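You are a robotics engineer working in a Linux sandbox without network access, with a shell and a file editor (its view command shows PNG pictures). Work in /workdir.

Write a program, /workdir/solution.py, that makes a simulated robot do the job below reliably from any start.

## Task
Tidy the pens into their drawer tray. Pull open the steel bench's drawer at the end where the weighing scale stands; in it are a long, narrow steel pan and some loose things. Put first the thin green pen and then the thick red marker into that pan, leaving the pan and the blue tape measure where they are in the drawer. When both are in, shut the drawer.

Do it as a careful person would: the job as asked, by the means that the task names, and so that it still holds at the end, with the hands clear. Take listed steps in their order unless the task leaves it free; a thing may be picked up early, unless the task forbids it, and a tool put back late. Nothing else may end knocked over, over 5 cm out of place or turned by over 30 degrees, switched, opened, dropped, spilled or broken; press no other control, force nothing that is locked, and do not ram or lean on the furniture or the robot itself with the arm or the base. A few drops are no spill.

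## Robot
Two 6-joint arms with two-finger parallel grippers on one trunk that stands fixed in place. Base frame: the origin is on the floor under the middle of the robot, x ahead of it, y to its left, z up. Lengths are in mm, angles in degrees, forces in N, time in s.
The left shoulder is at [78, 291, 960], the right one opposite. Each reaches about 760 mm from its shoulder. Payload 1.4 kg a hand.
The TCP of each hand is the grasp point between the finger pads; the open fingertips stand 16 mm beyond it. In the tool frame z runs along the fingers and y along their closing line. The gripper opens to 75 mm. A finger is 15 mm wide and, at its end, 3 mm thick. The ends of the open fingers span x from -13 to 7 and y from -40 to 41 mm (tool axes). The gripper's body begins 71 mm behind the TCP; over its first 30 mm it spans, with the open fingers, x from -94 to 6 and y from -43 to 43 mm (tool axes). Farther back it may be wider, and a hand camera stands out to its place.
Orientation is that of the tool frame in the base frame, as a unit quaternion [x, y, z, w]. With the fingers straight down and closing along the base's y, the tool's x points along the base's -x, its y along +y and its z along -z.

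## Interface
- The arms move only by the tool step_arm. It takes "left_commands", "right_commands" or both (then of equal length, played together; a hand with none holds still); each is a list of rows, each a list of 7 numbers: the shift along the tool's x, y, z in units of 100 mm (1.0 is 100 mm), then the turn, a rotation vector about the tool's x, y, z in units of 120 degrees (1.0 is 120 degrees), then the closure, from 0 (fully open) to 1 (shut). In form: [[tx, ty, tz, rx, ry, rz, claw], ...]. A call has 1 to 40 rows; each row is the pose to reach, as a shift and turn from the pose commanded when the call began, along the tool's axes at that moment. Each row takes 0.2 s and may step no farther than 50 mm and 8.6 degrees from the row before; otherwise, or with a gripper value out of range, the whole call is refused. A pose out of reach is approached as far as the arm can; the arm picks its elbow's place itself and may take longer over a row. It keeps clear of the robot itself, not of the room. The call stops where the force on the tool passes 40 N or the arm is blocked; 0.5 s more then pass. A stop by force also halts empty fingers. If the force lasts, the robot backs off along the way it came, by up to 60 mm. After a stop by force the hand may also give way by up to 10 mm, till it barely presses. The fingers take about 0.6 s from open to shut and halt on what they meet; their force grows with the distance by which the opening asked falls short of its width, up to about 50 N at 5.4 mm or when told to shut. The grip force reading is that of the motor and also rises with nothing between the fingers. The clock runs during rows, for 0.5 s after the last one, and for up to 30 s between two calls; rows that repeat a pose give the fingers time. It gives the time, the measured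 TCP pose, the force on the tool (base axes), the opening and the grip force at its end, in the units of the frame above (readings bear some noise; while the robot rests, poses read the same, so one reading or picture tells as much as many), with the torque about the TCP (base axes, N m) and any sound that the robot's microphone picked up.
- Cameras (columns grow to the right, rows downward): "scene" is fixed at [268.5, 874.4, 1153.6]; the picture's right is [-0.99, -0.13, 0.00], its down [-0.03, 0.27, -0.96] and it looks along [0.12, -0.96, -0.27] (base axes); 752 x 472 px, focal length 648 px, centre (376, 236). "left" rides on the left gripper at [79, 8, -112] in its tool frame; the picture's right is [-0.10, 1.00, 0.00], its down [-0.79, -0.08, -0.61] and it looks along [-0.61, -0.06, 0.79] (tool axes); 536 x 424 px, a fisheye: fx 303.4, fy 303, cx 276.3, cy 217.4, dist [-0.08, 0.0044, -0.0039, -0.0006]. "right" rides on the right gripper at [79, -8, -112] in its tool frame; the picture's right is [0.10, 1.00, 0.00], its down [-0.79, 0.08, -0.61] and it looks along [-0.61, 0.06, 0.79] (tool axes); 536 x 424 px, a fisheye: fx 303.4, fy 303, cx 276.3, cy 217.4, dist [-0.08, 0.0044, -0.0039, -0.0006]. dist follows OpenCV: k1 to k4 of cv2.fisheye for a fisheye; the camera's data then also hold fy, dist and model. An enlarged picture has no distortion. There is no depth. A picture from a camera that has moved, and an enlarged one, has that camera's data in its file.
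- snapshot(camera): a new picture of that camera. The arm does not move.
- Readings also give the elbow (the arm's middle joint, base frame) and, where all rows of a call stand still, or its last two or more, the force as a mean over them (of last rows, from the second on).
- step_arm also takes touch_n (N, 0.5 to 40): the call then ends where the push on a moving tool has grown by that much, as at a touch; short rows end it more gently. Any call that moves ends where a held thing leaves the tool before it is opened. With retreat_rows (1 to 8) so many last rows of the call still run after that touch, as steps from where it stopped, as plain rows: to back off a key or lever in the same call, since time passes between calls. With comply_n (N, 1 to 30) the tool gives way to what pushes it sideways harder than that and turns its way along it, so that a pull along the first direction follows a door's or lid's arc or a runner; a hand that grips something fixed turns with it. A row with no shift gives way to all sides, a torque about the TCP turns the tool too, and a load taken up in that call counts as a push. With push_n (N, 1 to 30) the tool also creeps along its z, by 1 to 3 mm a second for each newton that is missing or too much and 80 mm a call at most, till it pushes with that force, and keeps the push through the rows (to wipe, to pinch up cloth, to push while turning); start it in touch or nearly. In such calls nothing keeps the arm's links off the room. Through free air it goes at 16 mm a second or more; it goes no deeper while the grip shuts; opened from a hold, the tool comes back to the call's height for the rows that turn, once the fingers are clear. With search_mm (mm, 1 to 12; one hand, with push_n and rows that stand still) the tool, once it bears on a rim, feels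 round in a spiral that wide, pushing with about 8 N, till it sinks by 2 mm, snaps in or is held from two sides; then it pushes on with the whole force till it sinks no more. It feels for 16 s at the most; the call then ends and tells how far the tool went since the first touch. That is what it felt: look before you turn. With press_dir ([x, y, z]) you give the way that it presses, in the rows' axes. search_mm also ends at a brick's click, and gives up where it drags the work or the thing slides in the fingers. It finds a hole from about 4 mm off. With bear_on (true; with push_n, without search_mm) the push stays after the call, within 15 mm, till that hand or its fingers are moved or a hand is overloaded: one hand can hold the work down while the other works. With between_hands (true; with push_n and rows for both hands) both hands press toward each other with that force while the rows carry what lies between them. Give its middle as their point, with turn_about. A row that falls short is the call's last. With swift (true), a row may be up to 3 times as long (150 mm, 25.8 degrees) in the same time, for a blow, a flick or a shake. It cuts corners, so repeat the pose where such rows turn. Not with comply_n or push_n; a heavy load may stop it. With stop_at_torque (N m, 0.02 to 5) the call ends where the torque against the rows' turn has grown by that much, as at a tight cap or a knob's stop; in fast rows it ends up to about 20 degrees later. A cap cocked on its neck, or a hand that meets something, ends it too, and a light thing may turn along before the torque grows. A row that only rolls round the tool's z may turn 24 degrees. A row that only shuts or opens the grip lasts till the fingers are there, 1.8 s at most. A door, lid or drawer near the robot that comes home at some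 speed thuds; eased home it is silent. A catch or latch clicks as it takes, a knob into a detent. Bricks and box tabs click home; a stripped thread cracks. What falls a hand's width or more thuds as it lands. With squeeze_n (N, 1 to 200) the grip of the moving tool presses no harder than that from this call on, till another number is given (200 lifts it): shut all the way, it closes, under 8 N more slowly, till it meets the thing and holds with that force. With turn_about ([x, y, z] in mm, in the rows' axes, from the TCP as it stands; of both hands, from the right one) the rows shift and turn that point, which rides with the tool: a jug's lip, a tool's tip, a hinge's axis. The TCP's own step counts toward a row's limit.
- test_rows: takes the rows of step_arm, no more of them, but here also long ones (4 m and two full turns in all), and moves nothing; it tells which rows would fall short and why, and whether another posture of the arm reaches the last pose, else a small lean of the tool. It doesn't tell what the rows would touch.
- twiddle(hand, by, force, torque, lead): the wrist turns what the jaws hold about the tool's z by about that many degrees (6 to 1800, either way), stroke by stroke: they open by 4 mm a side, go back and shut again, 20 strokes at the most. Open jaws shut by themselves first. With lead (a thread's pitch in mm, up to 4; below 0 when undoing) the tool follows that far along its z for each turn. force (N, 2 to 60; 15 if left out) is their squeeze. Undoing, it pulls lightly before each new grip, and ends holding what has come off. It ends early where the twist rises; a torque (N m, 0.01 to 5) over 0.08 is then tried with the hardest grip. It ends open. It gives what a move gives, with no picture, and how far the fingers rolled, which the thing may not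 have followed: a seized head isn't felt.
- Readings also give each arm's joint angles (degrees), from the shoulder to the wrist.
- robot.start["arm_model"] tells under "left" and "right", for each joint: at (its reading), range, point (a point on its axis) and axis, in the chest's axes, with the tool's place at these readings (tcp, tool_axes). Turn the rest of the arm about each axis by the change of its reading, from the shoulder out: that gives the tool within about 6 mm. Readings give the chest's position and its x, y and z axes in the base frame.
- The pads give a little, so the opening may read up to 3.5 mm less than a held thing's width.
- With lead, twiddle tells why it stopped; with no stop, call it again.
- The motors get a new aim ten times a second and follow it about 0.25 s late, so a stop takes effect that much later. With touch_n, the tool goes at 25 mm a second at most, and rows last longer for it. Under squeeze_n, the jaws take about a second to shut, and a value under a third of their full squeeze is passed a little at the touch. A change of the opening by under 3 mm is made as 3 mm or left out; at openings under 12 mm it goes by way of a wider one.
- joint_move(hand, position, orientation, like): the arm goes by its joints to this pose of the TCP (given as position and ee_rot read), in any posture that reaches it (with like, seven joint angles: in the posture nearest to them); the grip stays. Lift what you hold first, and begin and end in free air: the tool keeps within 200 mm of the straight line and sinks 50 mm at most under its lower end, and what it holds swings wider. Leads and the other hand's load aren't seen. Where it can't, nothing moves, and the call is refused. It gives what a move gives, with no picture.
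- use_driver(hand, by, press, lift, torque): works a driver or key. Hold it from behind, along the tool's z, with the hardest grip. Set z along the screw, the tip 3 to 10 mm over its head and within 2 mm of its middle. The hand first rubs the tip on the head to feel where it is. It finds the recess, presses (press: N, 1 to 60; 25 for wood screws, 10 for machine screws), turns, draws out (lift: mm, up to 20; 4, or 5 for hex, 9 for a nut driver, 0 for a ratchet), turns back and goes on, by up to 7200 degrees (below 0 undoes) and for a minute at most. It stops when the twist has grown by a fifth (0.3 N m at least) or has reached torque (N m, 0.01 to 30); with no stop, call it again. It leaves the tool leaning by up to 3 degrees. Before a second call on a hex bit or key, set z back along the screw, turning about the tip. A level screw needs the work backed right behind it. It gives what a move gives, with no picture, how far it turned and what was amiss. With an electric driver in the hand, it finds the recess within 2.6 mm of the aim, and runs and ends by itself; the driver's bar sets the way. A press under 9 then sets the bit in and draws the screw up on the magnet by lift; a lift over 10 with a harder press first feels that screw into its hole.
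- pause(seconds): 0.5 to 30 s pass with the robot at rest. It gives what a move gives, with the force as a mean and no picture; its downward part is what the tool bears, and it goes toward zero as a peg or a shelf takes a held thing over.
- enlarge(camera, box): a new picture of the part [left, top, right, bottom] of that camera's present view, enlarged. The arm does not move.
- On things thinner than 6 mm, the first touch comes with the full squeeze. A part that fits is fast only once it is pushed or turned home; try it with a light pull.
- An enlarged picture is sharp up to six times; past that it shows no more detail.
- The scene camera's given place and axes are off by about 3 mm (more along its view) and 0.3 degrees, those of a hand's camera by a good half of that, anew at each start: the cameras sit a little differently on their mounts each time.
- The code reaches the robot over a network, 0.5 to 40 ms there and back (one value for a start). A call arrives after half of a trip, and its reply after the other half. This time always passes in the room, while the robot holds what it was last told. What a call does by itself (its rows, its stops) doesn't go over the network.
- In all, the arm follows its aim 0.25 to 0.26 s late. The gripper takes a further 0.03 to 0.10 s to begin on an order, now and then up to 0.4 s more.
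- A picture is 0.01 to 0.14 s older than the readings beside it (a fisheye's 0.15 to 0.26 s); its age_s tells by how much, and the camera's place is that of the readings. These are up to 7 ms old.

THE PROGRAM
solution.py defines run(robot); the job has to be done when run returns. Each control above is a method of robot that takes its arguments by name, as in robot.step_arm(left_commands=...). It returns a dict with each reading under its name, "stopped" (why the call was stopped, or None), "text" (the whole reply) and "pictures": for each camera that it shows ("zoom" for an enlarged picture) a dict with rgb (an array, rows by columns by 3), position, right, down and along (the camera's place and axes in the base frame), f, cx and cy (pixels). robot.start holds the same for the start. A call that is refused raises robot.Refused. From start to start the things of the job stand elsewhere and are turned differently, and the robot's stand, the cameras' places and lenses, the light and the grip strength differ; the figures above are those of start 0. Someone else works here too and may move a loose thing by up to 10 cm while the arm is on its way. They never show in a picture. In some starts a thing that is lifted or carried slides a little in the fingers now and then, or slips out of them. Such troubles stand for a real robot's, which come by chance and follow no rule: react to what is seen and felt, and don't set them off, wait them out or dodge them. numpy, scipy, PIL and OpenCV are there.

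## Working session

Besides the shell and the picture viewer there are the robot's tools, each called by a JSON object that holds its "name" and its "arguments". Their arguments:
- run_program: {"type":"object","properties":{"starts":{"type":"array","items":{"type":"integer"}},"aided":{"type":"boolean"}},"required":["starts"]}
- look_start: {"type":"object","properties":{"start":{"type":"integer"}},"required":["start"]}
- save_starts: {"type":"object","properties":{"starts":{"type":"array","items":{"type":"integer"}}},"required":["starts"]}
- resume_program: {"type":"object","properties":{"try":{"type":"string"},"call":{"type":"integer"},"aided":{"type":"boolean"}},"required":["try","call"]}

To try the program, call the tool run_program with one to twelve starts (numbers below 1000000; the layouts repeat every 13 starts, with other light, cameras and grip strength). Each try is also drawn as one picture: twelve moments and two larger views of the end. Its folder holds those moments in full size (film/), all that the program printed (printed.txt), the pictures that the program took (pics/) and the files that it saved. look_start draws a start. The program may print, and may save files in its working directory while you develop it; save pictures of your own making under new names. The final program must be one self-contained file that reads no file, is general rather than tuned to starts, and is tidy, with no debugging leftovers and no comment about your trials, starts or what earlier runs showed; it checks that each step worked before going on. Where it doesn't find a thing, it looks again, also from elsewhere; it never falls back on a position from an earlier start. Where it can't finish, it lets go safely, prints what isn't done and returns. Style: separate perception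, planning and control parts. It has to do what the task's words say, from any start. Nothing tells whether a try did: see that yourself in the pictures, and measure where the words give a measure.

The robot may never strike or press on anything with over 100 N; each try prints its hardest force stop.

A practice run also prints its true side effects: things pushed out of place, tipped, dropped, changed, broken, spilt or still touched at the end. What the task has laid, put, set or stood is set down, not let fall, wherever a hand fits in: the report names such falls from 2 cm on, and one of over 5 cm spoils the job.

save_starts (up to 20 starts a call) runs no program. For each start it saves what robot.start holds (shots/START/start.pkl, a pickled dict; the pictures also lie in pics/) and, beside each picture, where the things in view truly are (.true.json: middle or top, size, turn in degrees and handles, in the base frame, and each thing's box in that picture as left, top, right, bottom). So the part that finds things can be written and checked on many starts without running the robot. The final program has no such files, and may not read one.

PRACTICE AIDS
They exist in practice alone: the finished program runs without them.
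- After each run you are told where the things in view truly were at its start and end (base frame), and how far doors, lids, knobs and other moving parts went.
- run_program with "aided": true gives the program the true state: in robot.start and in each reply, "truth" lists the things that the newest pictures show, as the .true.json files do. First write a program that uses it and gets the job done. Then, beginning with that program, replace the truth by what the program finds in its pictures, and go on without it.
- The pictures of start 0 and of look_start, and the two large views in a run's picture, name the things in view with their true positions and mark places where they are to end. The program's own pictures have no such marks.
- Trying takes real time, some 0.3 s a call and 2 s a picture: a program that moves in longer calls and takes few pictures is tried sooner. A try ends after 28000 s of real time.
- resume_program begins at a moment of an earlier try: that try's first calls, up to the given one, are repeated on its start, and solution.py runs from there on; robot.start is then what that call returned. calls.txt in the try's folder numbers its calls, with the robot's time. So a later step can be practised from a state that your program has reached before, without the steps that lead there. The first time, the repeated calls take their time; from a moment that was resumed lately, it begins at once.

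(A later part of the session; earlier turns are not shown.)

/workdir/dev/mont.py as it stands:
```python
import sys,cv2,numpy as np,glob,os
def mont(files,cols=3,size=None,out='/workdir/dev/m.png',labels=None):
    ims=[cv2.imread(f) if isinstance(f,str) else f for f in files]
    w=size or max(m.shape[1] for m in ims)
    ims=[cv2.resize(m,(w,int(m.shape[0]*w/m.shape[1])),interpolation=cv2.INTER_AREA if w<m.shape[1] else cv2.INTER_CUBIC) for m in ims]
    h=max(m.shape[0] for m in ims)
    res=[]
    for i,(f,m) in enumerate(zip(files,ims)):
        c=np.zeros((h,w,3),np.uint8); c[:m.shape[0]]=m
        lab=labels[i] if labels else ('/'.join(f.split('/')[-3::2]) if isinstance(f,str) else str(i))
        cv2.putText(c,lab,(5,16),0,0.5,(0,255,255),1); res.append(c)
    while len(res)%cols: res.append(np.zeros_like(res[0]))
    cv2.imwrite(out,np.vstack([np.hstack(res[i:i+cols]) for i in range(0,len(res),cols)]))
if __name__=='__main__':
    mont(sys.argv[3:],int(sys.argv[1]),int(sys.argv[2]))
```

View /workdir/dev/m.png

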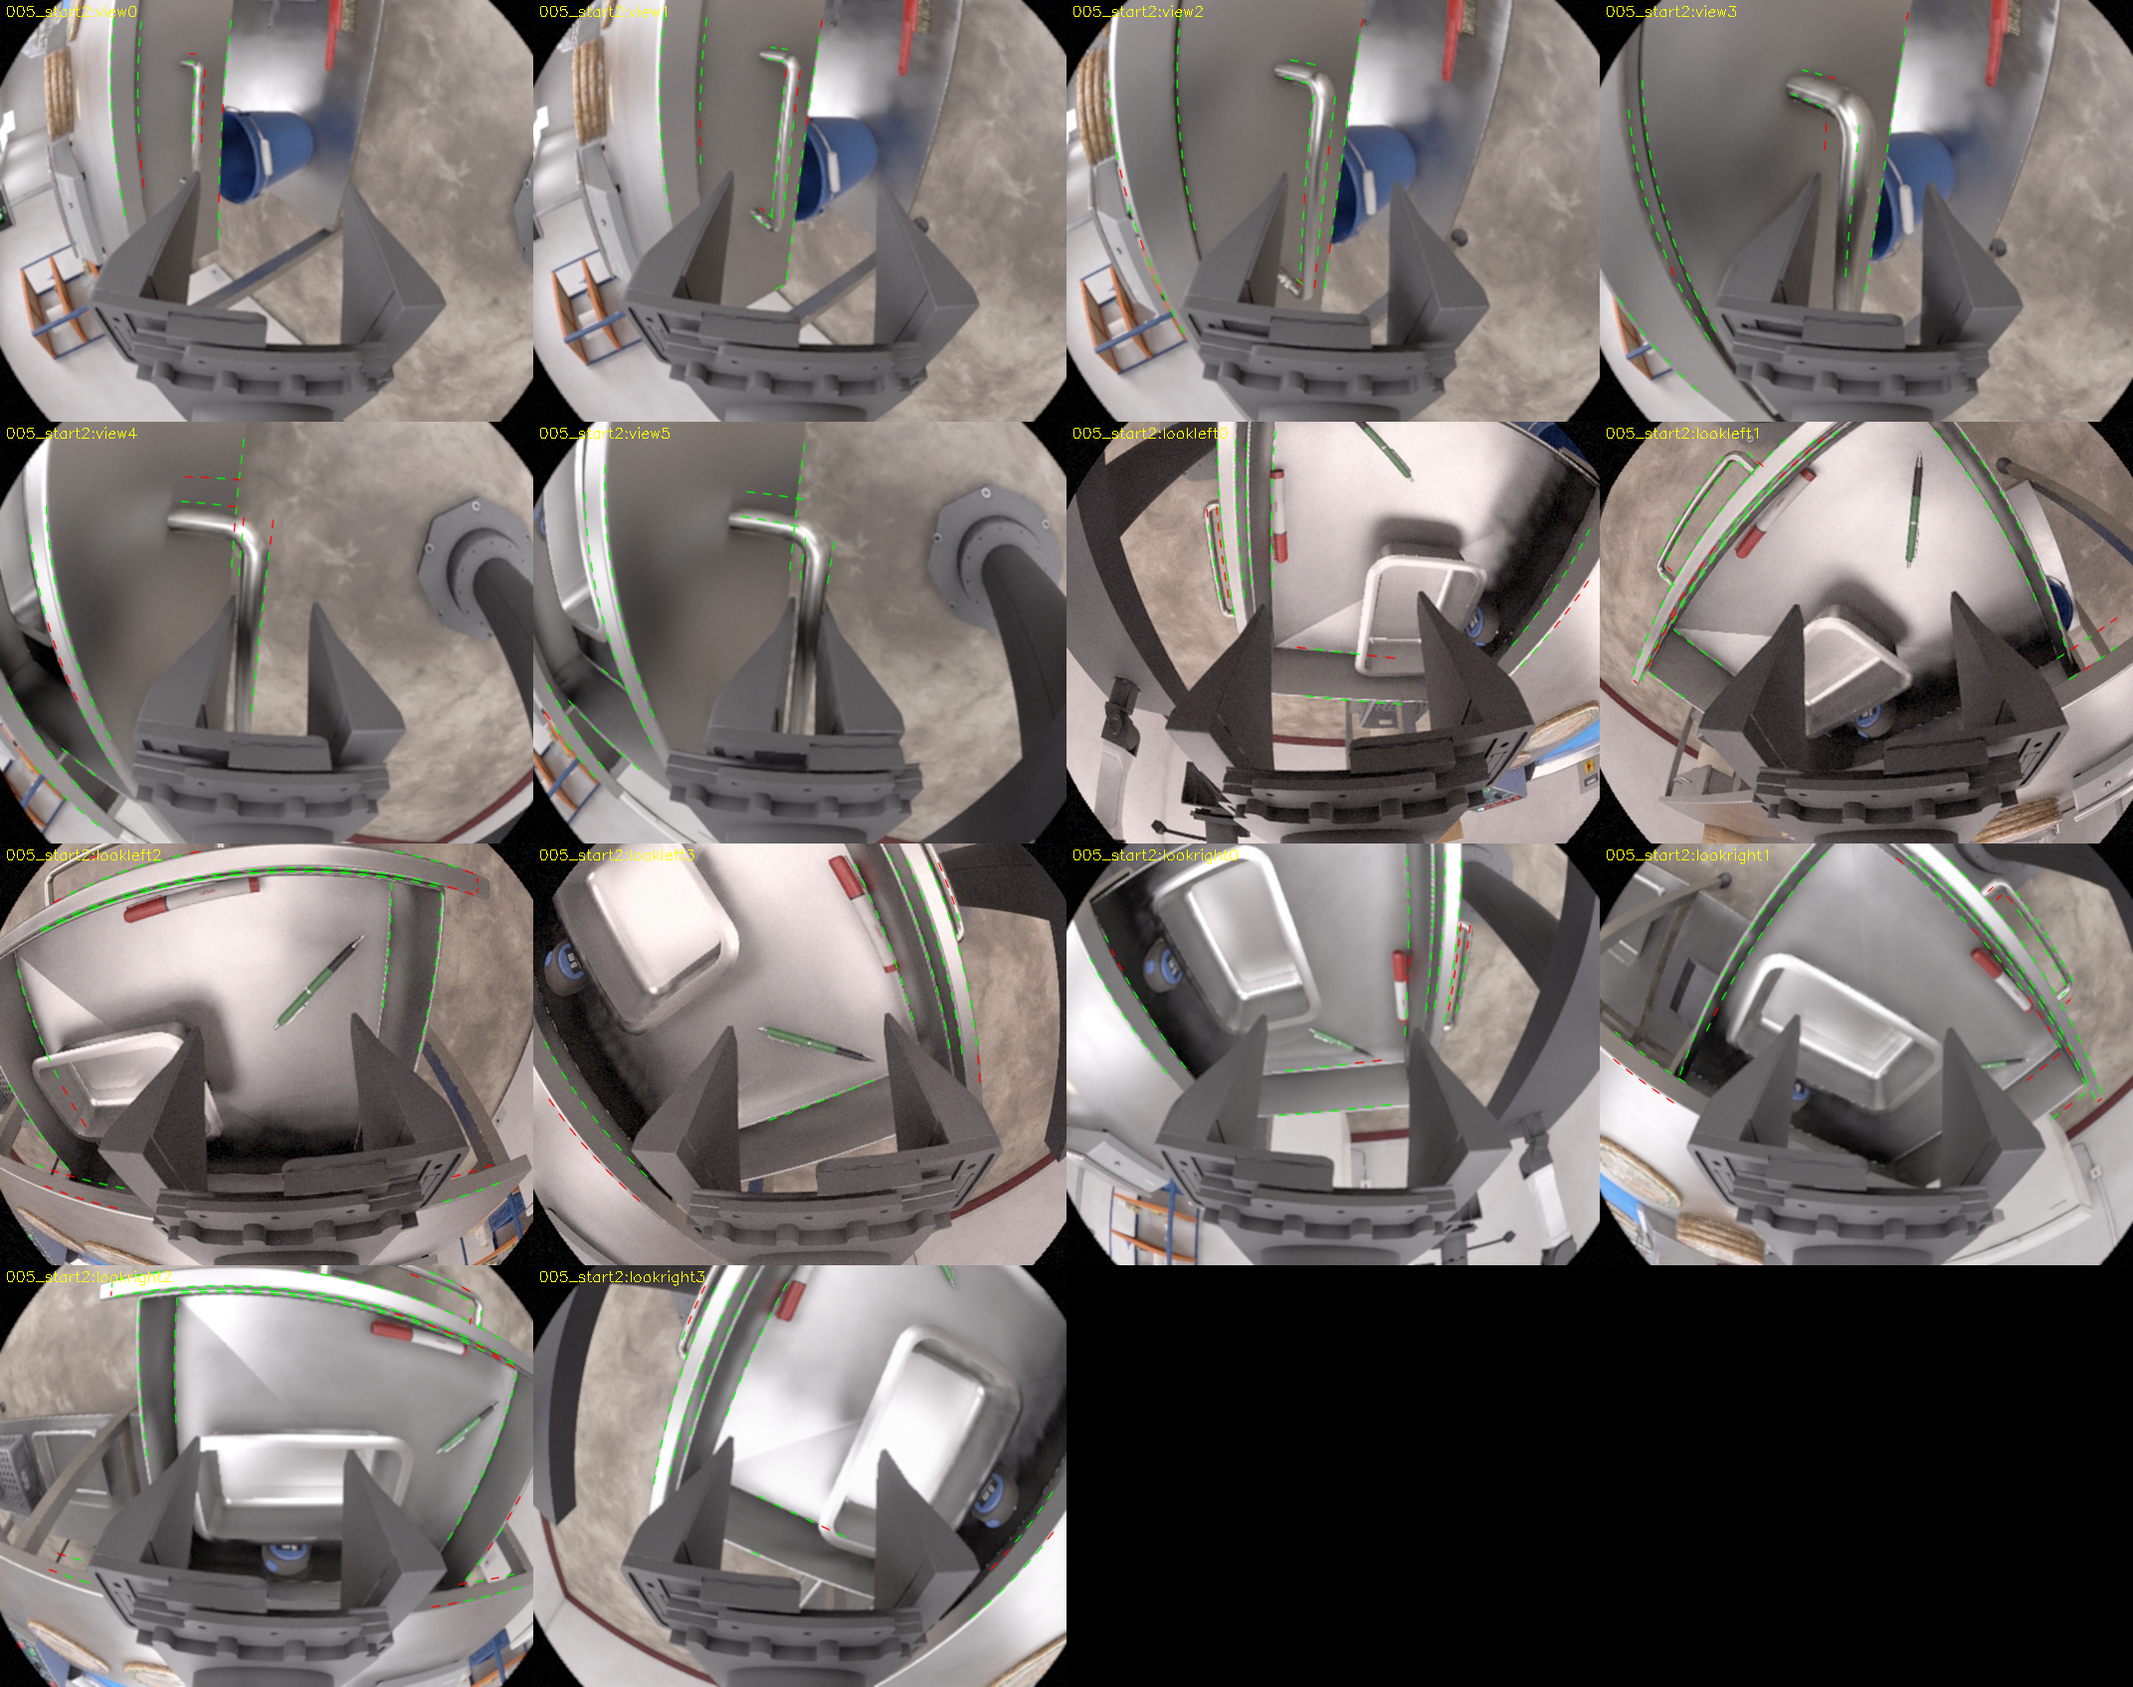

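```bash
cd /workdir && ls -la . src dev runs && cat src/a_head.py src/b_model.py
```

```text
.:
total 44
drwxr-xr-x  8 agent agent 4096 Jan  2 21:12 .
drwxr-xr-x 22 root  root  4096 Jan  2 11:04 ..
drwxr-xr-x  2 agent agent 4096 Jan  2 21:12 dev
drwxr-xr-x  2 agent agent 4096 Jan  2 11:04 pics
drwxr-xr-x 21 agent agent 4096 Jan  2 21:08 runs
drwxr-xr-x 15 agent agent 4096 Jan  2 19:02 shots
-rw-r--r--  1 agent agent 8889 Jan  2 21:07 solution.py
drwxr-xr-x  2 agent agent 4096 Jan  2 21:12 src
drwxr-xr-x  3 agent agent 4096 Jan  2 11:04 start0

dev:
total 7628
drwxr-xr-x 2 agent agent    4096 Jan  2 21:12 .
drwxr-xr-x 8 agent agent    4096 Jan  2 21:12 ..
-rw-r--r-- 1 agent agent    1876 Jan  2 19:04 base0.py
-rw-r--r-- 1 agent agent    6891 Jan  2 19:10 base1.py
-rw-r--r-- 1 agent agent    2041 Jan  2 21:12 common.py
-rw-r--r-- 1 agent agent    1462 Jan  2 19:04 e1.py
-rw-r--r-- 1 agent agent    1998 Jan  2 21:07 e2.py
-rw-r--r-- 1 agent agent    1860 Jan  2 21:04 e3.py
-rw-r--r-- 1 agent agent    4213 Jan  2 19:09 kin.py
-rw-r--r-- 1 agent agent    4082 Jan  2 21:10 layouts.pkl
-rw-r--r-- 1 agent agent    2379 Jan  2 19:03 lib.py
-rw-r--r-- 1 agent agent 4807676 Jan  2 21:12 m.png
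-rw-r--r-- 1 agent agent 2911570 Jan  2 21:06 m2.png
-rw-r--r-- 1 agent agent     193 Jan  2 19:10 mkbase.sh
-rw-r--r-- 1 agent agent     902 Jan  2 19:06 mont.py
-rw-r--r-- 1 agent agent    1849 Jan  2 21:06 ov.py
-rw-r--r-- 1 agent agent     313 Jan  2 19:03 t1.py
-rw-r--r-- 1 agent agent     591 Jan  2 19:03 t2.py
-rw-r--r-- 1 agent agent     955 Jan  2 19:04 t3.py
-rw-r--r-- 1 agent agent    1014 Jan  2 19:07 t4.py
-rw-r--r-- 1 agent agent    1248 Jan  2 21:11 t5.py
-rw-r--r-- 1 agent agent     410 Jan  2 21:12 t6.py

runs:
total 84
drwxr-xr-x 21 agent agent 4096 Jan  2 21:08 .
drwxr-xr-x  8 agent agent 4096 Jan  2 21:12 ..
drwxr-xr-x  3 agent agent 4096 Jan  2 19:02 002_start1
drwxr-xr-x  4 agent agent 4096 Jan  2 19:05 003_start4
drwxr-xr-x  4 agent agent 4096 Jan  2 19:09 004_start0
drwxr-xr-x  4 agent agent 4096 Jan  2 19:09 004_start7
drwxr-xr-x  4 agent agent 4096 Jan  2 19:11 005_start1
drwxr-xr-x  4 agent agent 4096 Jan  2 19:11 005_start13
drwxr-xr-x  4 agent agent 4096 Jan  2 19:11 005_start2
drwxr-xr-x  4 agent agent 4096 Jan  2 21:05 006_start0
drwxr-xr-x  4 agent agent 4096 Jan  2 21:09 007_start10
drwxr-xr-x  4 agent agent 4096 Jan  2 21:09 007_start11
drwxr-xr-x  4 agent agent 4096 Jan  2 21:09 007_start12
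drwxr-xr-x  4 agent agent 4096 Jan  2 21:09 007_start17
drwxr-xr-x  4 agent agent 4096 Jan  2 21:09 007_start20
drwxr-xr-x  4 agent agent 4096 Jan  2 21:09 007_start26
drwxr-xr-x  4 agent agent 4096 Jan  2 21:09 007_start3
drwxr-xr-x  4 agent agent 4096 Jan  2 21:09 007_start5
drwxr-xr-x  4 agent agent 4096 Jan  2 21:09 007_start6
drwxr-xr-x  4 agent agent 4096 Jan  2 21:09 007_start8
drwxr-xr-x  4 agent agent 4096 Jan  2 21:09 007_start9

src:
total 28
drwxr-xr-x 2 agent agent  4096 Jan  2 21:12 .
drwxr-xr-x 8 agent agent  4096 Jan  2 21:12 ..
-rw-r--r-- 1 agent agent  2810 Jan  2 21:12 a_head.py
-rw-r--r-- 1 agent agent  3251 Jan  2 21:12 b_model.py
-rw-r--r-- 1 agent agent 11877 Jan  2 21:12 c_view.py
"""Open the bench drawer, lay the green pen and then the red marker in its pan, shut the drawer.

Lengths are in mm and angles in degrees. The bench frame has its origin on the room's floor
under the middle of the shut drawer's handle, x into the bench, y to the left and z up.
"""
from dataclasses import dataclass, field, replace

import cv2
import numpy as np
from scipy import ndimage
from scipy.spatial.transform import Rotation as Rot

AHEAD, LEFT, UP = np.eye(3)


# ======================================================================================
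# Geometry
# ======================================================================================

def unit(v):
    v = np.asarray(v, float)
    return v / np.maximum(np.linalg.norm(v, axis=-1, keepdims=True), 1e-9)


def turn(axis, degrees):
    """Rotation matrices about one axis, for one angle or an array of angles."""
    return Rot.from_rotvec(np.multiply.outer(np.radians(degrees), unit(axis))).as_matrix()


def spin(vector):
    """Rotation matrix of a rotation vector in degrees."""
    return Rot.from_rotvec(vector, degrees=True).as_matrix()


def rotation_vector(matrix):
    return Rot.from_matrix(matrix).as_rotvec(degrees=True)


def frame(z, y):
    """Tool axes (as columns) with the fingers along z, closing as nearly along y as possible."""
    z = unit(z)
    y = unit(y - z * (np.asarray(y) @ z))
    return np.column_stack([np.cross(y, z), y, z])


def heading(degrees):
    """Level unit vectors at these angles from the x axis."""
    angle = np.radians(degrees)
    return np.stack([np.cos(angle), np.sin(angle), np.zeros_like(angle)], axis=-1)


def wrap(degrees, period=360.0):
    return (degrees + period / 2) % period - period / 2


def grid(*values):
    """All combinations of the given values, one to a row."""
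    return np.stack(np.meshgrid(*values, indexing="ij"), axis=-1).reshape(-1, len(values)).astype(float)


@dataclass
class Pose:
    """A place and the axes there, as the columns of a matrix."""
    at: np.ndarray
    axes: np.ndarray

    def place(self, points):
        return self.at + np.asarray(points, float) @ self.axes.T

    def local(self, points):
        return (np.asarray(points, float) - self.at) @ self.axes

    def times(self, other):
        return Pose(self.place(other.at), self.axes @ other.axes)

    def inverse(self):
        return Pose(-self.at @ self.axes, self.axes.T)

    def shifted(self, shift):
        return Pose(self.at + shift, self.axes)

    def nudged(self, change):
        """This pose after a shift (three numbers) and a turn about its own place (three more)."""
        return Pose(self.at + change[:3], spin(change[3:6]) @ self.axes)

    def change_to(self, other):
        return np.r_[other.at - self.at, rotation_vector(other.axes @ self.axes.T)]


# ======================================================================================
# Shapes of the furniture, the things and the hand
# ======================================================================================

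HANDLE_HEIGHT, HANDLE_HALF, HANDLE_RADIUS = 790.0, 90.0, 6.0
PANEL_FRONT, PANEL_BACK, PANEL_HALF, PANEL_BOTTOM, PANEL_TOP = 42.0, 58.0, 265.0, 720.0, 860.0
WALL_FRONT, WALL_HALF, WALL_TOP, WALL_BACK, FLOOR = 60.0, 247.0, 838.0, 540.0, 735.0
BENCH_FRONT, BENCH_UNDERSIDE, BENCH_TOP = 22.0, 865.0, 900.0

FINGERTIP = 16.0
FULL_GAP = 75.0
FINGER_OUTLINE = np.array([  # x, z and thickness round a finger plate, in tool axes
    [7, 16, 3], [-8, 16, 3], [-28, -3, 6], [-48, -21, 13], [-62, -31, 17], [-78, -38, 21],
    [-94, -42, 24], [-94, -63, 24], [-44, -63, 24], [6, -63, 24], [6, -50, 24], [6, -27, 15],
    [7, -5, 6]], float)


def solid_boxes(opening):
    """The drawer's sheets and the bench top, as lower and upper corners in the bench frame."""
    drawer = np.array([
        [[PANEL_FRONT, -PANEL_HALF, PANEL_BOTTOM], [PANEL_BACK, PANEL_HALF, PANEL_TOP]],
        [[PANEL_BACK, -WALL_HALF, FLOOR - 2], [WALL_FRONT, WALL_HALF, WALL_TOP]],
        [[PANEL_BACK, WALL_HALF, FLOOR - 2], [WALL_BACK, WALL_HALF + 1.5, WALL_TOP]],
        [[PANEL_BACK, -WALL_HALF - 1.5, FLOOR - 2], [WALL_BACK, -WALL_HALF, WALL_TOP]],
        [[PANEL_BACK, -WALL_HALF, FLOOR - 2], [WALL_BACK, WALL_HALF, FLOOR]]]) - opening * AHEAD
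    bench = [[[BENCH_FRONT, -1500, BENCH_UNDERSIDE], [700, 600, BENCH_TOP]]]
    return np.vstack([drawer, bench])


def furniture_lines(opening, eye):
    """Straight edges of the drawer and bench: both ends, and whether each slides with the drawer."""
    lines = [([x, -PANEL_HALF, z], [x, PANEL_HALF, z]) for x, z in (
        (PANEL_FRONT, PANEL_TOP), (PANEL_BACK, PANEL_TOP), (PANEL_FRONT, PANEL_BOTTOM))]
    lines += [([WALL_FRONT, -WALL_HALF, z], [WALL_FRONT, WALL_HALF, z]) for z in (WALL_TOP, FLOOR)]
    rods = [([0, 8 - HANDLE_HALF, HANDLE_HEIGHT], [0, HANDLE_HALF - 8, HANDLE_HEIGHT])]
    for side in (1, -1):
        end, wall, leg = side * PANEL_HALF, side * WALL_HALF, side * HANDLE_HALF
        lines += [([PANEL_FRONT, end, PANEL_BOTTOM], [PANEL_FRONT, end, PANEL_TOP]),
                  ([PANEL_FRONT, end, PANEL_TOP], [PANEL_BACK, end, PANEL_TOP]),
                  ([WALL_FRONT, wall, WALL_TOP], [WALL_FRONT + opening, wall, WALL_TOP]),
                  ([WALL_FRONT, wall, FLOOR], [WALL_FRONT + opening, wall, FLOOR])]
        rods.append(([8, leg, HANDLE_HEIGHT], [PANEL_FRONT - 2, leg, HANDLE_HEIGHT]))
    for start, end in np.array(rods):
        aside = HANDLE_RADIUS * unit(np.cross(end - start, start - opening * AHEAD - eye))
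        lines += [(start + aside, end + aside), (start - aside, end - aside)]
    sliding = np.array(lines, float) - opening * AHEAD
    fixed = np.array([([BENCH_FRONT, -450, z], [BENCH_FRONT, 450, z]) for z in (BENCH_TOP, BENCH_UNDERSIDE)])
    return np.vstack([sliding, fixed]), np.arange(len(sliding) + 2) < len(sliding)


def finger_points(gap, side):
    x, z, thickness = FINGER_OUTLINE.T
    inner = np.column_stack([x, np.full_like(x, side * gap / 2), z])
    return np.vstack([inner, inner + np.outer(side * thickness, LEFT)])
```

```bash
cd /workdir && cat src/c_view.py dev/common.py dev/t6.py
```

```text
# ======================================================================================
# Perception: pictures, and where the hand truly is
# ======================================================================================

class View:
    """A hand camera's picture. `tool` is the hand's pose in the bench frame when it was taken."""

    def __init__(self, picture, read_pose, gap, tool):
        self.lens = picture
        self.rgb = np.asarray(picture["rgb"])
        camera = Pose(np.array(picture["position"]), Rot.from_matrix(
            np.column_stack([picture["right"], picture["down"], picture["along"]])).as_matrix())
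        self.mount = read_pose.inverse().times(camera)
        self.gap = gap
        self.tool = tool
        self.tone = cv2.GaussianBlur(60 * np.log(self.rgb.astype(np.float32) + 25), (0, 0), 0.7)
        self.free = self._free_pixels()

    @property
    def eye(self):
        return self.tool.place(self.mount.at)

    def _distort(self, angle):
        k = self.lens["dist"]
        square = angle * angle
        return angle * (1 + square * (k[0] + square * (k[1] + square * (k[2] + square * k[3]))))

    def project_from_tool(self, points):
        x, y, z = np.moveaxis(self.mount.local(points), -1, 0)
        radius = np.hypot(x, y) + 1e-9
        scale = self._distort(np.minimum(np.arctan2(radius, z), 1.4)) / radius
        return np.stack([self.lens["cx"] + self.lens["f"] * scale * x,
                         self.lens["cy"] + self.lens["fy"] * scale * y], axis=-1)

    def project(self, points, tool=None):
        return self.project_from_tool((tool or self.tool).local(points))

    def rays_in_tool(self, pixels):
        x = (pixels[..., 0] - self.lens["cx"]) / self.lens["f"]
        y = (pixels[..., 1] - self.lens["cy"]) / self.lens["fy"]
        radius = np.hypot(x, y) + 1e-9
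        angles = np.linspace(0, 1.4, 300)
        angle = np.interp(radius, self._distort(angles), angles)
        sine = np.sin(angle) / radius
        return np.stack([x * sine, y * sine, np.cos(angle)], axis=-1) @ self.mount.axes.T

    def on_level(self, pixels, height):
        """Where the pixels' rays meet a level plane."""
        rays = self.rays_in_tool(pixels) @ self.tool.axes.T
        return self.eye + rays * ((height - self.eye[2]) / np.minimum(rays[..., 2], -1e-3))[..., None]

    def _free_pixels(self):
        """Pixels inside the lens circle that the hand itself does not cover."""
        height, width = self.rgb.shape[:2]
        free = np.zeros((height, width), np.uint8)
        cv2.circle(free, (round(self.lens["cx"]), round(self.lens["cy"])), round(0.93 * self.lens["f"]), 1, -1)
        body = grid([6, -40], np.linspace(-43, 43, 5), [-63, -110])
        for part in (finger_points(self.gap, 1), finger_points(self.gap, -1), body):
            outline = cv2.convexHull(np.round(self.project_from_tool(part)).astype(np.int32))
            cv2.fillConvexPoly(free, outline, 0)
        return cv2.erode(free, np.ones((7, 7), np.uint8), borderValue=0).astype(np.float32)

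    @staticmethod
    def sample(image, pixels):
        flat = pixels.reshape(-1, pixels.shape[-2], 2).astype(np.float32)
        values = cv2.remap(image, flat, None, cv2.INTER_LINEAR, borderValue=0)
        return values.reshape(pixels.shape[:-1] + image.shape[2:])

    def shows(self, pixels):
        return self.sample(self.free, pixels[None])[0] > 0.99

    def edge_profiles(self, middles, tangents, halves, reach):
        """Evidence for an edge along each short piece, at every pixel of sideways offset."""
        normals = tangents @ [[0, 1], [-1, 0]]
        along = np.linspace(-1, 1, 7)[None, :, None, None] * (halves[:, None] * tangents)[:, None, None]
        across = np.arange(-reach - 4, reach + 5)[None, None, :, None] * normals[:, None, None]
        pixels = middles[:, None, None] + along + across
        slopes = ndimage.gaussian_filter1d(self.sample(self.tone, pixels), 0.8, axis=2, order=1)
        sharp = np.linalg.norm(slopes.mean(axis=1), axis=-1) - 0.35 * np.linalg.norm(slopes.std(axis=1), axis=-1)
        peaks = np.maximum(sharp - 0.7 * ndimage.uniform_filter1d(np.maximum(sharp, 0), 7, axis=1), 0)
        evidence = peaks ** 2 / (peaks ** 2 + 0.25 ** 2) * (0.6 + 0.4 * peaks / (peaks + 1.5))
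        evidence *= sharp >= ndimage.maximum_filter1d(sharp, 3, axis=1)
        seen = ndimage.minimum_filter1d(self.sample(self.free, pixels).min(axis=1), 3, axis=1) > 0.99
        return (evidence * seen)[:, 4:-4], seen[:, 4:-4], normals


def hidden(eye, points, boxes):
    """Which points lie behind one of the boxes as seen from the eye."""
    rays = points - eye
    rays = np.where(np.abs(rays) < 1e-6, 1e-6, rays)
    crossings = (boxes[None] - eye) / rays[:, None, None]
    enter, leave = crossings.min(axis=2).max(axis=2), crossings.max(axis=2).min(axis=2)
    last = 1 - 4 / np.linalg.norm(rays, axis=1)[:, None]
    return ((np.maximum(enter, 0) < np.minimum(leave, last))).any(axis=1)


def soften(evidence, seen, width):
    """Widens each edge to a hump, scored against what a chance match would give."""
    humps = np.zeros_like(evidence)
    for shift in range(-int(2.5 * width), int(2.5 * width) + 1):
        rolled = ndimage.shift(evidence, (0, shift), order=0)
        humps = np.maximum(humps, rolled * np.exp(-0.5 * (shift / width) ** 2))
    chance = ((humps * seen).sum(axis=1) + 3) / (seen.sum(axis=1) + 15)
    return np.where(seen, humps - chance[:, None], 0.0)


class EdgeMatch:
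    """Short pieces of a model's edges, scored as a linear function of the model's parameters."""

    def __init__(self, view, ends, project, size, reach):
        pixels = project(np.zeros(size), ends)
        spans = pixels[:, 1] - pixels[:, 0]
        halves = np.linalg.norm(spans, axis=1) / 2
        middles = ends.mean(axis=1)
        origin = project(np.zeros(size), middles)
        self.evidence, self.seen, normals = view.edge_profiles(origin, unit(spans), halves, reach)
        self.slopes = np.column_stack([
            np.sum((project(step, middles) - origin) * normals, axis=1) * 10 for step in np.eye(size) / 10])
        self.weights = np.minimum(halves / 8, 1.0)
        self.reach = reach
        self.tables = {}

    def _lookup(self, table, changes):
        offsets = np.clip(changes @ self.slopes.T + self.reach, 0, 2 * self.reach - 1e-3)
        low = offsets.astype(int)
        rows = np.arange(len(table))
        return table[rows, low] + (table[rows, low + 1] - table[rows, low]) * (offsets - low)

    def scores(self, changes, width):
        if width not in self.tables:
            self.tables[width] = soften(self.evidence, self.seen, width)
        return self._lookup(self.tables[width], changes) @ self.weights

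    def hits(self, change):
        """How well each piece lies on an edge, from 0 to 1, and whether it is in the picture."""
        near = ndimage.maximum_filter1d(self.evidence, 3, axis=1)
        return self._lookup(near, change[None])[0], self._lookup(self.seen.astype(float), change[None])[0] > 0.5


def climb(score, starts, spreads, rng, samples=60, rounds=3):
    """Improves every start by random search; `spreads` pairs step sizes with edge widths."""
    best = starts
    for steps, width in spreads:
        for _ in range(rounds):
            trials = best[:, None] + rng.normal(size=(len(best), samples, len(steps))) @ steps.T
            trials[:, 0] = best
            values = score(trials.reshape(-1, best.shape[1]), width).reshape(len(best), samples)
            elite = np.take_along_axis(trials, np.argsort(-values, axis=1)[:, :samples // 10, None], axis=1)
            best = elite.mean(axis=1)
    return best, score(best, spreads[-1][1])


def pieces(lines, eye, angle=0.06):
    """Cuts lines into pieces that look about equally long; also gives each piece's line."""
    ends, owners = [], []
    for index, (start, end) in enumerate(lines):
        fine = np.linspace(start, end, 60)
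        arc = np.r_[0, np.cumsum(np.linalg.norm(np.diff(unit(fine - eye), axis=0), axis=1))]
        if arc[-1] > 0.015:
            cuts = np.interp(np.linspace(0, arc[-1], int(arc[-1] / angle) + 2), arc, np.linspace(0, 1, 60))
            points = start + np.outer(cuts, end - start)
            ends += list(zip(points, points[1:]))
            owners += [index] * (len(points) - 1)
    return np.array(ends), np.array(owners)


def furniture_match(view, tool, opening, reach, covers=()):
    """The furniture's edges for this hand pose; parameters are its shift, its turn and the opening."""
    eye = tool.place(view.mount.at)
    lines, sliding = furniture_lines(opening, eye)
    ends, owners = pieces(lines, eye)
    middles = ends.mean(axis=1)
    keep = ~hidden(eye, middles, solid_boxes(opening))
    keep &= np.abs(view.project(middles, tool) - np.array(view.free.shape[::-1]) / 2).max(axis=1) < 300
    for cover in covers:
        keep &= ~cover.hides(eye, middles)
    ends, slides = ends[keep], sliding[owners[keep]]

    def project(change, points):
        moved = points - change[6] * np.outer(slides, AHEAD).reshape(len(points), *[1] * (points.ndim - 2), 3)
        return view.project(moved, tool.nudged(change))

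    match = EdgeMatch(view, ends, project, 7, reach)
    match.owners, match.ends = owners[keep], ends
    return match


@dataclass
class Registration:
    tool: Pose
    opening: float
    information: np.ndarray
    score: float
    share: float


PRIOR_WEIGHT = 0.5


def register(view, opening, covariance, covers=(), seed=0):
    """Finds the hand's true pose and the drawer's opening from the furniture's edges."""
    rng = np.random.default_rng(seed)
    precision = np.linalg.inv(covariance)

    def searcher(change, reach):
        match = furniture_match(view, view.tool.nudged(change), opening + change[6], reach, covers)
        stiffness = match.slopes.T @ match.slopes / len(match.slopes)

        def score(steps, width):
            total = steps + change
            return match.scores(steps, width) - PRIOR_WEIGHT * 0.5 * np.sum(total @ precision * total, axis=1)

        def spread(pixels):
            return np.linalg.cholesky(np.linalg.inv(4 * precision + 7 * stiffness / pixels ** 2))

        return match, score, spread

    _, score, spread = searcher(np.zeros(7), 70)
    starts = 1.3 * rng.normal(size=(12000, 7)) @ np.linalg.cholesky(covariance).T
    starts = starts[np.argsort(-score(starts, 4.0))[:80]]
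    starts, values = climb(score, starts, [(spread(6), 4.0), (spread(4), 2.5), (spread(2), 1.5)], rng)
    results = []
    for change in distinct(starts, values, spread(4), 5):
        for widths in ((2.5, 1.5), (1.5, 1.0)):
            match, score, spread = searcher(change, 20)
            steps, values = climb(score, np.zeros((4, 7)), [(spread(1.2 * w), w) for w in widths], rng, 100, 4)
            step = steps[np.argmax(values)]
            tool = view.tool.nudged(change).nudged(step)
            change = np.r_[view.tool.change_to(tool), change[6] + step[6]]
        hits, seen = match.hits(step)
        weights = match.weights * hits
        per_line = np.bincount(match.owners, weights)[match.owners]
        information = (match.slopes.T * weights / (1 + per_line / 3)) @ match.slopes
        share = weights.sum() / max((match.weights * seen).sum(), 1.0)
        results.append(Registration(tool, opening + change[6], information, values.max(), share))
    return max(results, key=lambda result: result.score)


def distinct(candidates, values, scale, count):
    """The best candidates that differ from each other by more than the given scale."""
    chosen = []
    whitened = candidates @ np.linalg.inv(scale).T
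    for index in np.argsort(-values):
        if len(chosen) < count and all(np.linalg.norm(whitened[index] - whitened[i]) > 2.5 for i in chosen):
            chosen.append(index)
    return candidates[chosen]


import sys,glob,pickle,time,os
os.environ['OMP_NUM_THREADS']='1'; os.environ['OPENBLAS_NUM_THREADS']='1'
sys.path.insert(0,'/workdir/dev')
from mont import mont
for f in sorted(glob.glob('/workdir/src/*.py')): exec(compile(open(f).read(),f,'exec'))
np.set_printoptions(precision=1, suppress=True, linewidth=220)
def shots(run,pat=''):
    L=pickle.load(open(f'/workdir/runs/{run}/log.pkl','rb')); last=None; T={}
    for n,o in L:
        for t in o.get('truth') or []:
            T[t['name']]=dict(t)
            if t['name']=='tool drawer': now=t['now']
        for t in o.get('truth') or []: T[t['name']]['at_now']=now
    d=T['tool drawer']; H=np.array([d['handles'][0][0]+d['now'],d['handles'][0][1],0])
    for n,o in L:
        if 'left_position' in o: last=o
        if n.startswith('snapshot') and pat in n:
            h=list(o['pictures'])[0]
            if h=='scene': continue
            rp=Pose(np.array(last[h+'_position']),Rot.from_quat(last[h+'_ee_rot']).as_matrix())
            v=View(o['pictures'][h],rp,last[h+'_finger_gap'],rp.shifted(-H))
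            v.name=run+':'+n[9:]; v.side=h; v.read=rp; v.H=H; v.q=np.array(last[h+'_joint angles'])[[0,1,3,4,5,6]]; v.start=L[0][1]
            v.opening=[t for t in o['truth'] if t['name']=='tool drawer'][0]['now']
            v.truth={k:(np.array(t['centre'])-H+(t['at_now']-v.opening)*AHEAD,t['yaw']) for k,t in T.items() if 'yaw' in t}
            yield v
def overlay(v,tool,opening,scale=1,gamma=.7):
    im=cv2.resize((255*(v.rgb[:,:,::-1]/255.)**gamma).astype(np.uint8),None,fx=scale,fy=scale,interpolation=cv2.INTER_CUBIC)
    m=furniture_match(v,tool,opening,8); hits,seen=m.hits(np.zeros(7))
    for e,h,s in zip(m.ends,hits,seen):
        if s:
            uv=(v.project(np.linspace(e[0],e[1],5)[1:-1],tool)+.5)*scale-.5
            cv2.polylines(im,[(uv*16).astype(np.int32)],False,(0,255,0) if h>.3 else (0,0,255),1,cv2.LINE_AA,4)
    return im
RUNS=[os.path.basename(r) for r in sorted(glob.glob('/workdir/runs/00[57]*')) if not r.endswith(('start6','start13'))]
exec(open('/workdir/dev/common.py').read())
ims=[];lab=[]
C=np.diag(np.array([6,6,6,2.5,2.5,2.5,1.])**2)
for v in shots(sys.argv[1]):
    t=time.time(); r=register(v,v.opening,C)
    print(v.name,v.tool.change_to(r.tool),round(r.opening-v.opening,1),'score %.1f share %.2f t %.1f'%(r.score,r.share,time.time()-t))
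    ims.append(overlay(v,r.tool,r.opening)); lab.append(v.name)
mont(ims,4,size=536,labels=lab)
```

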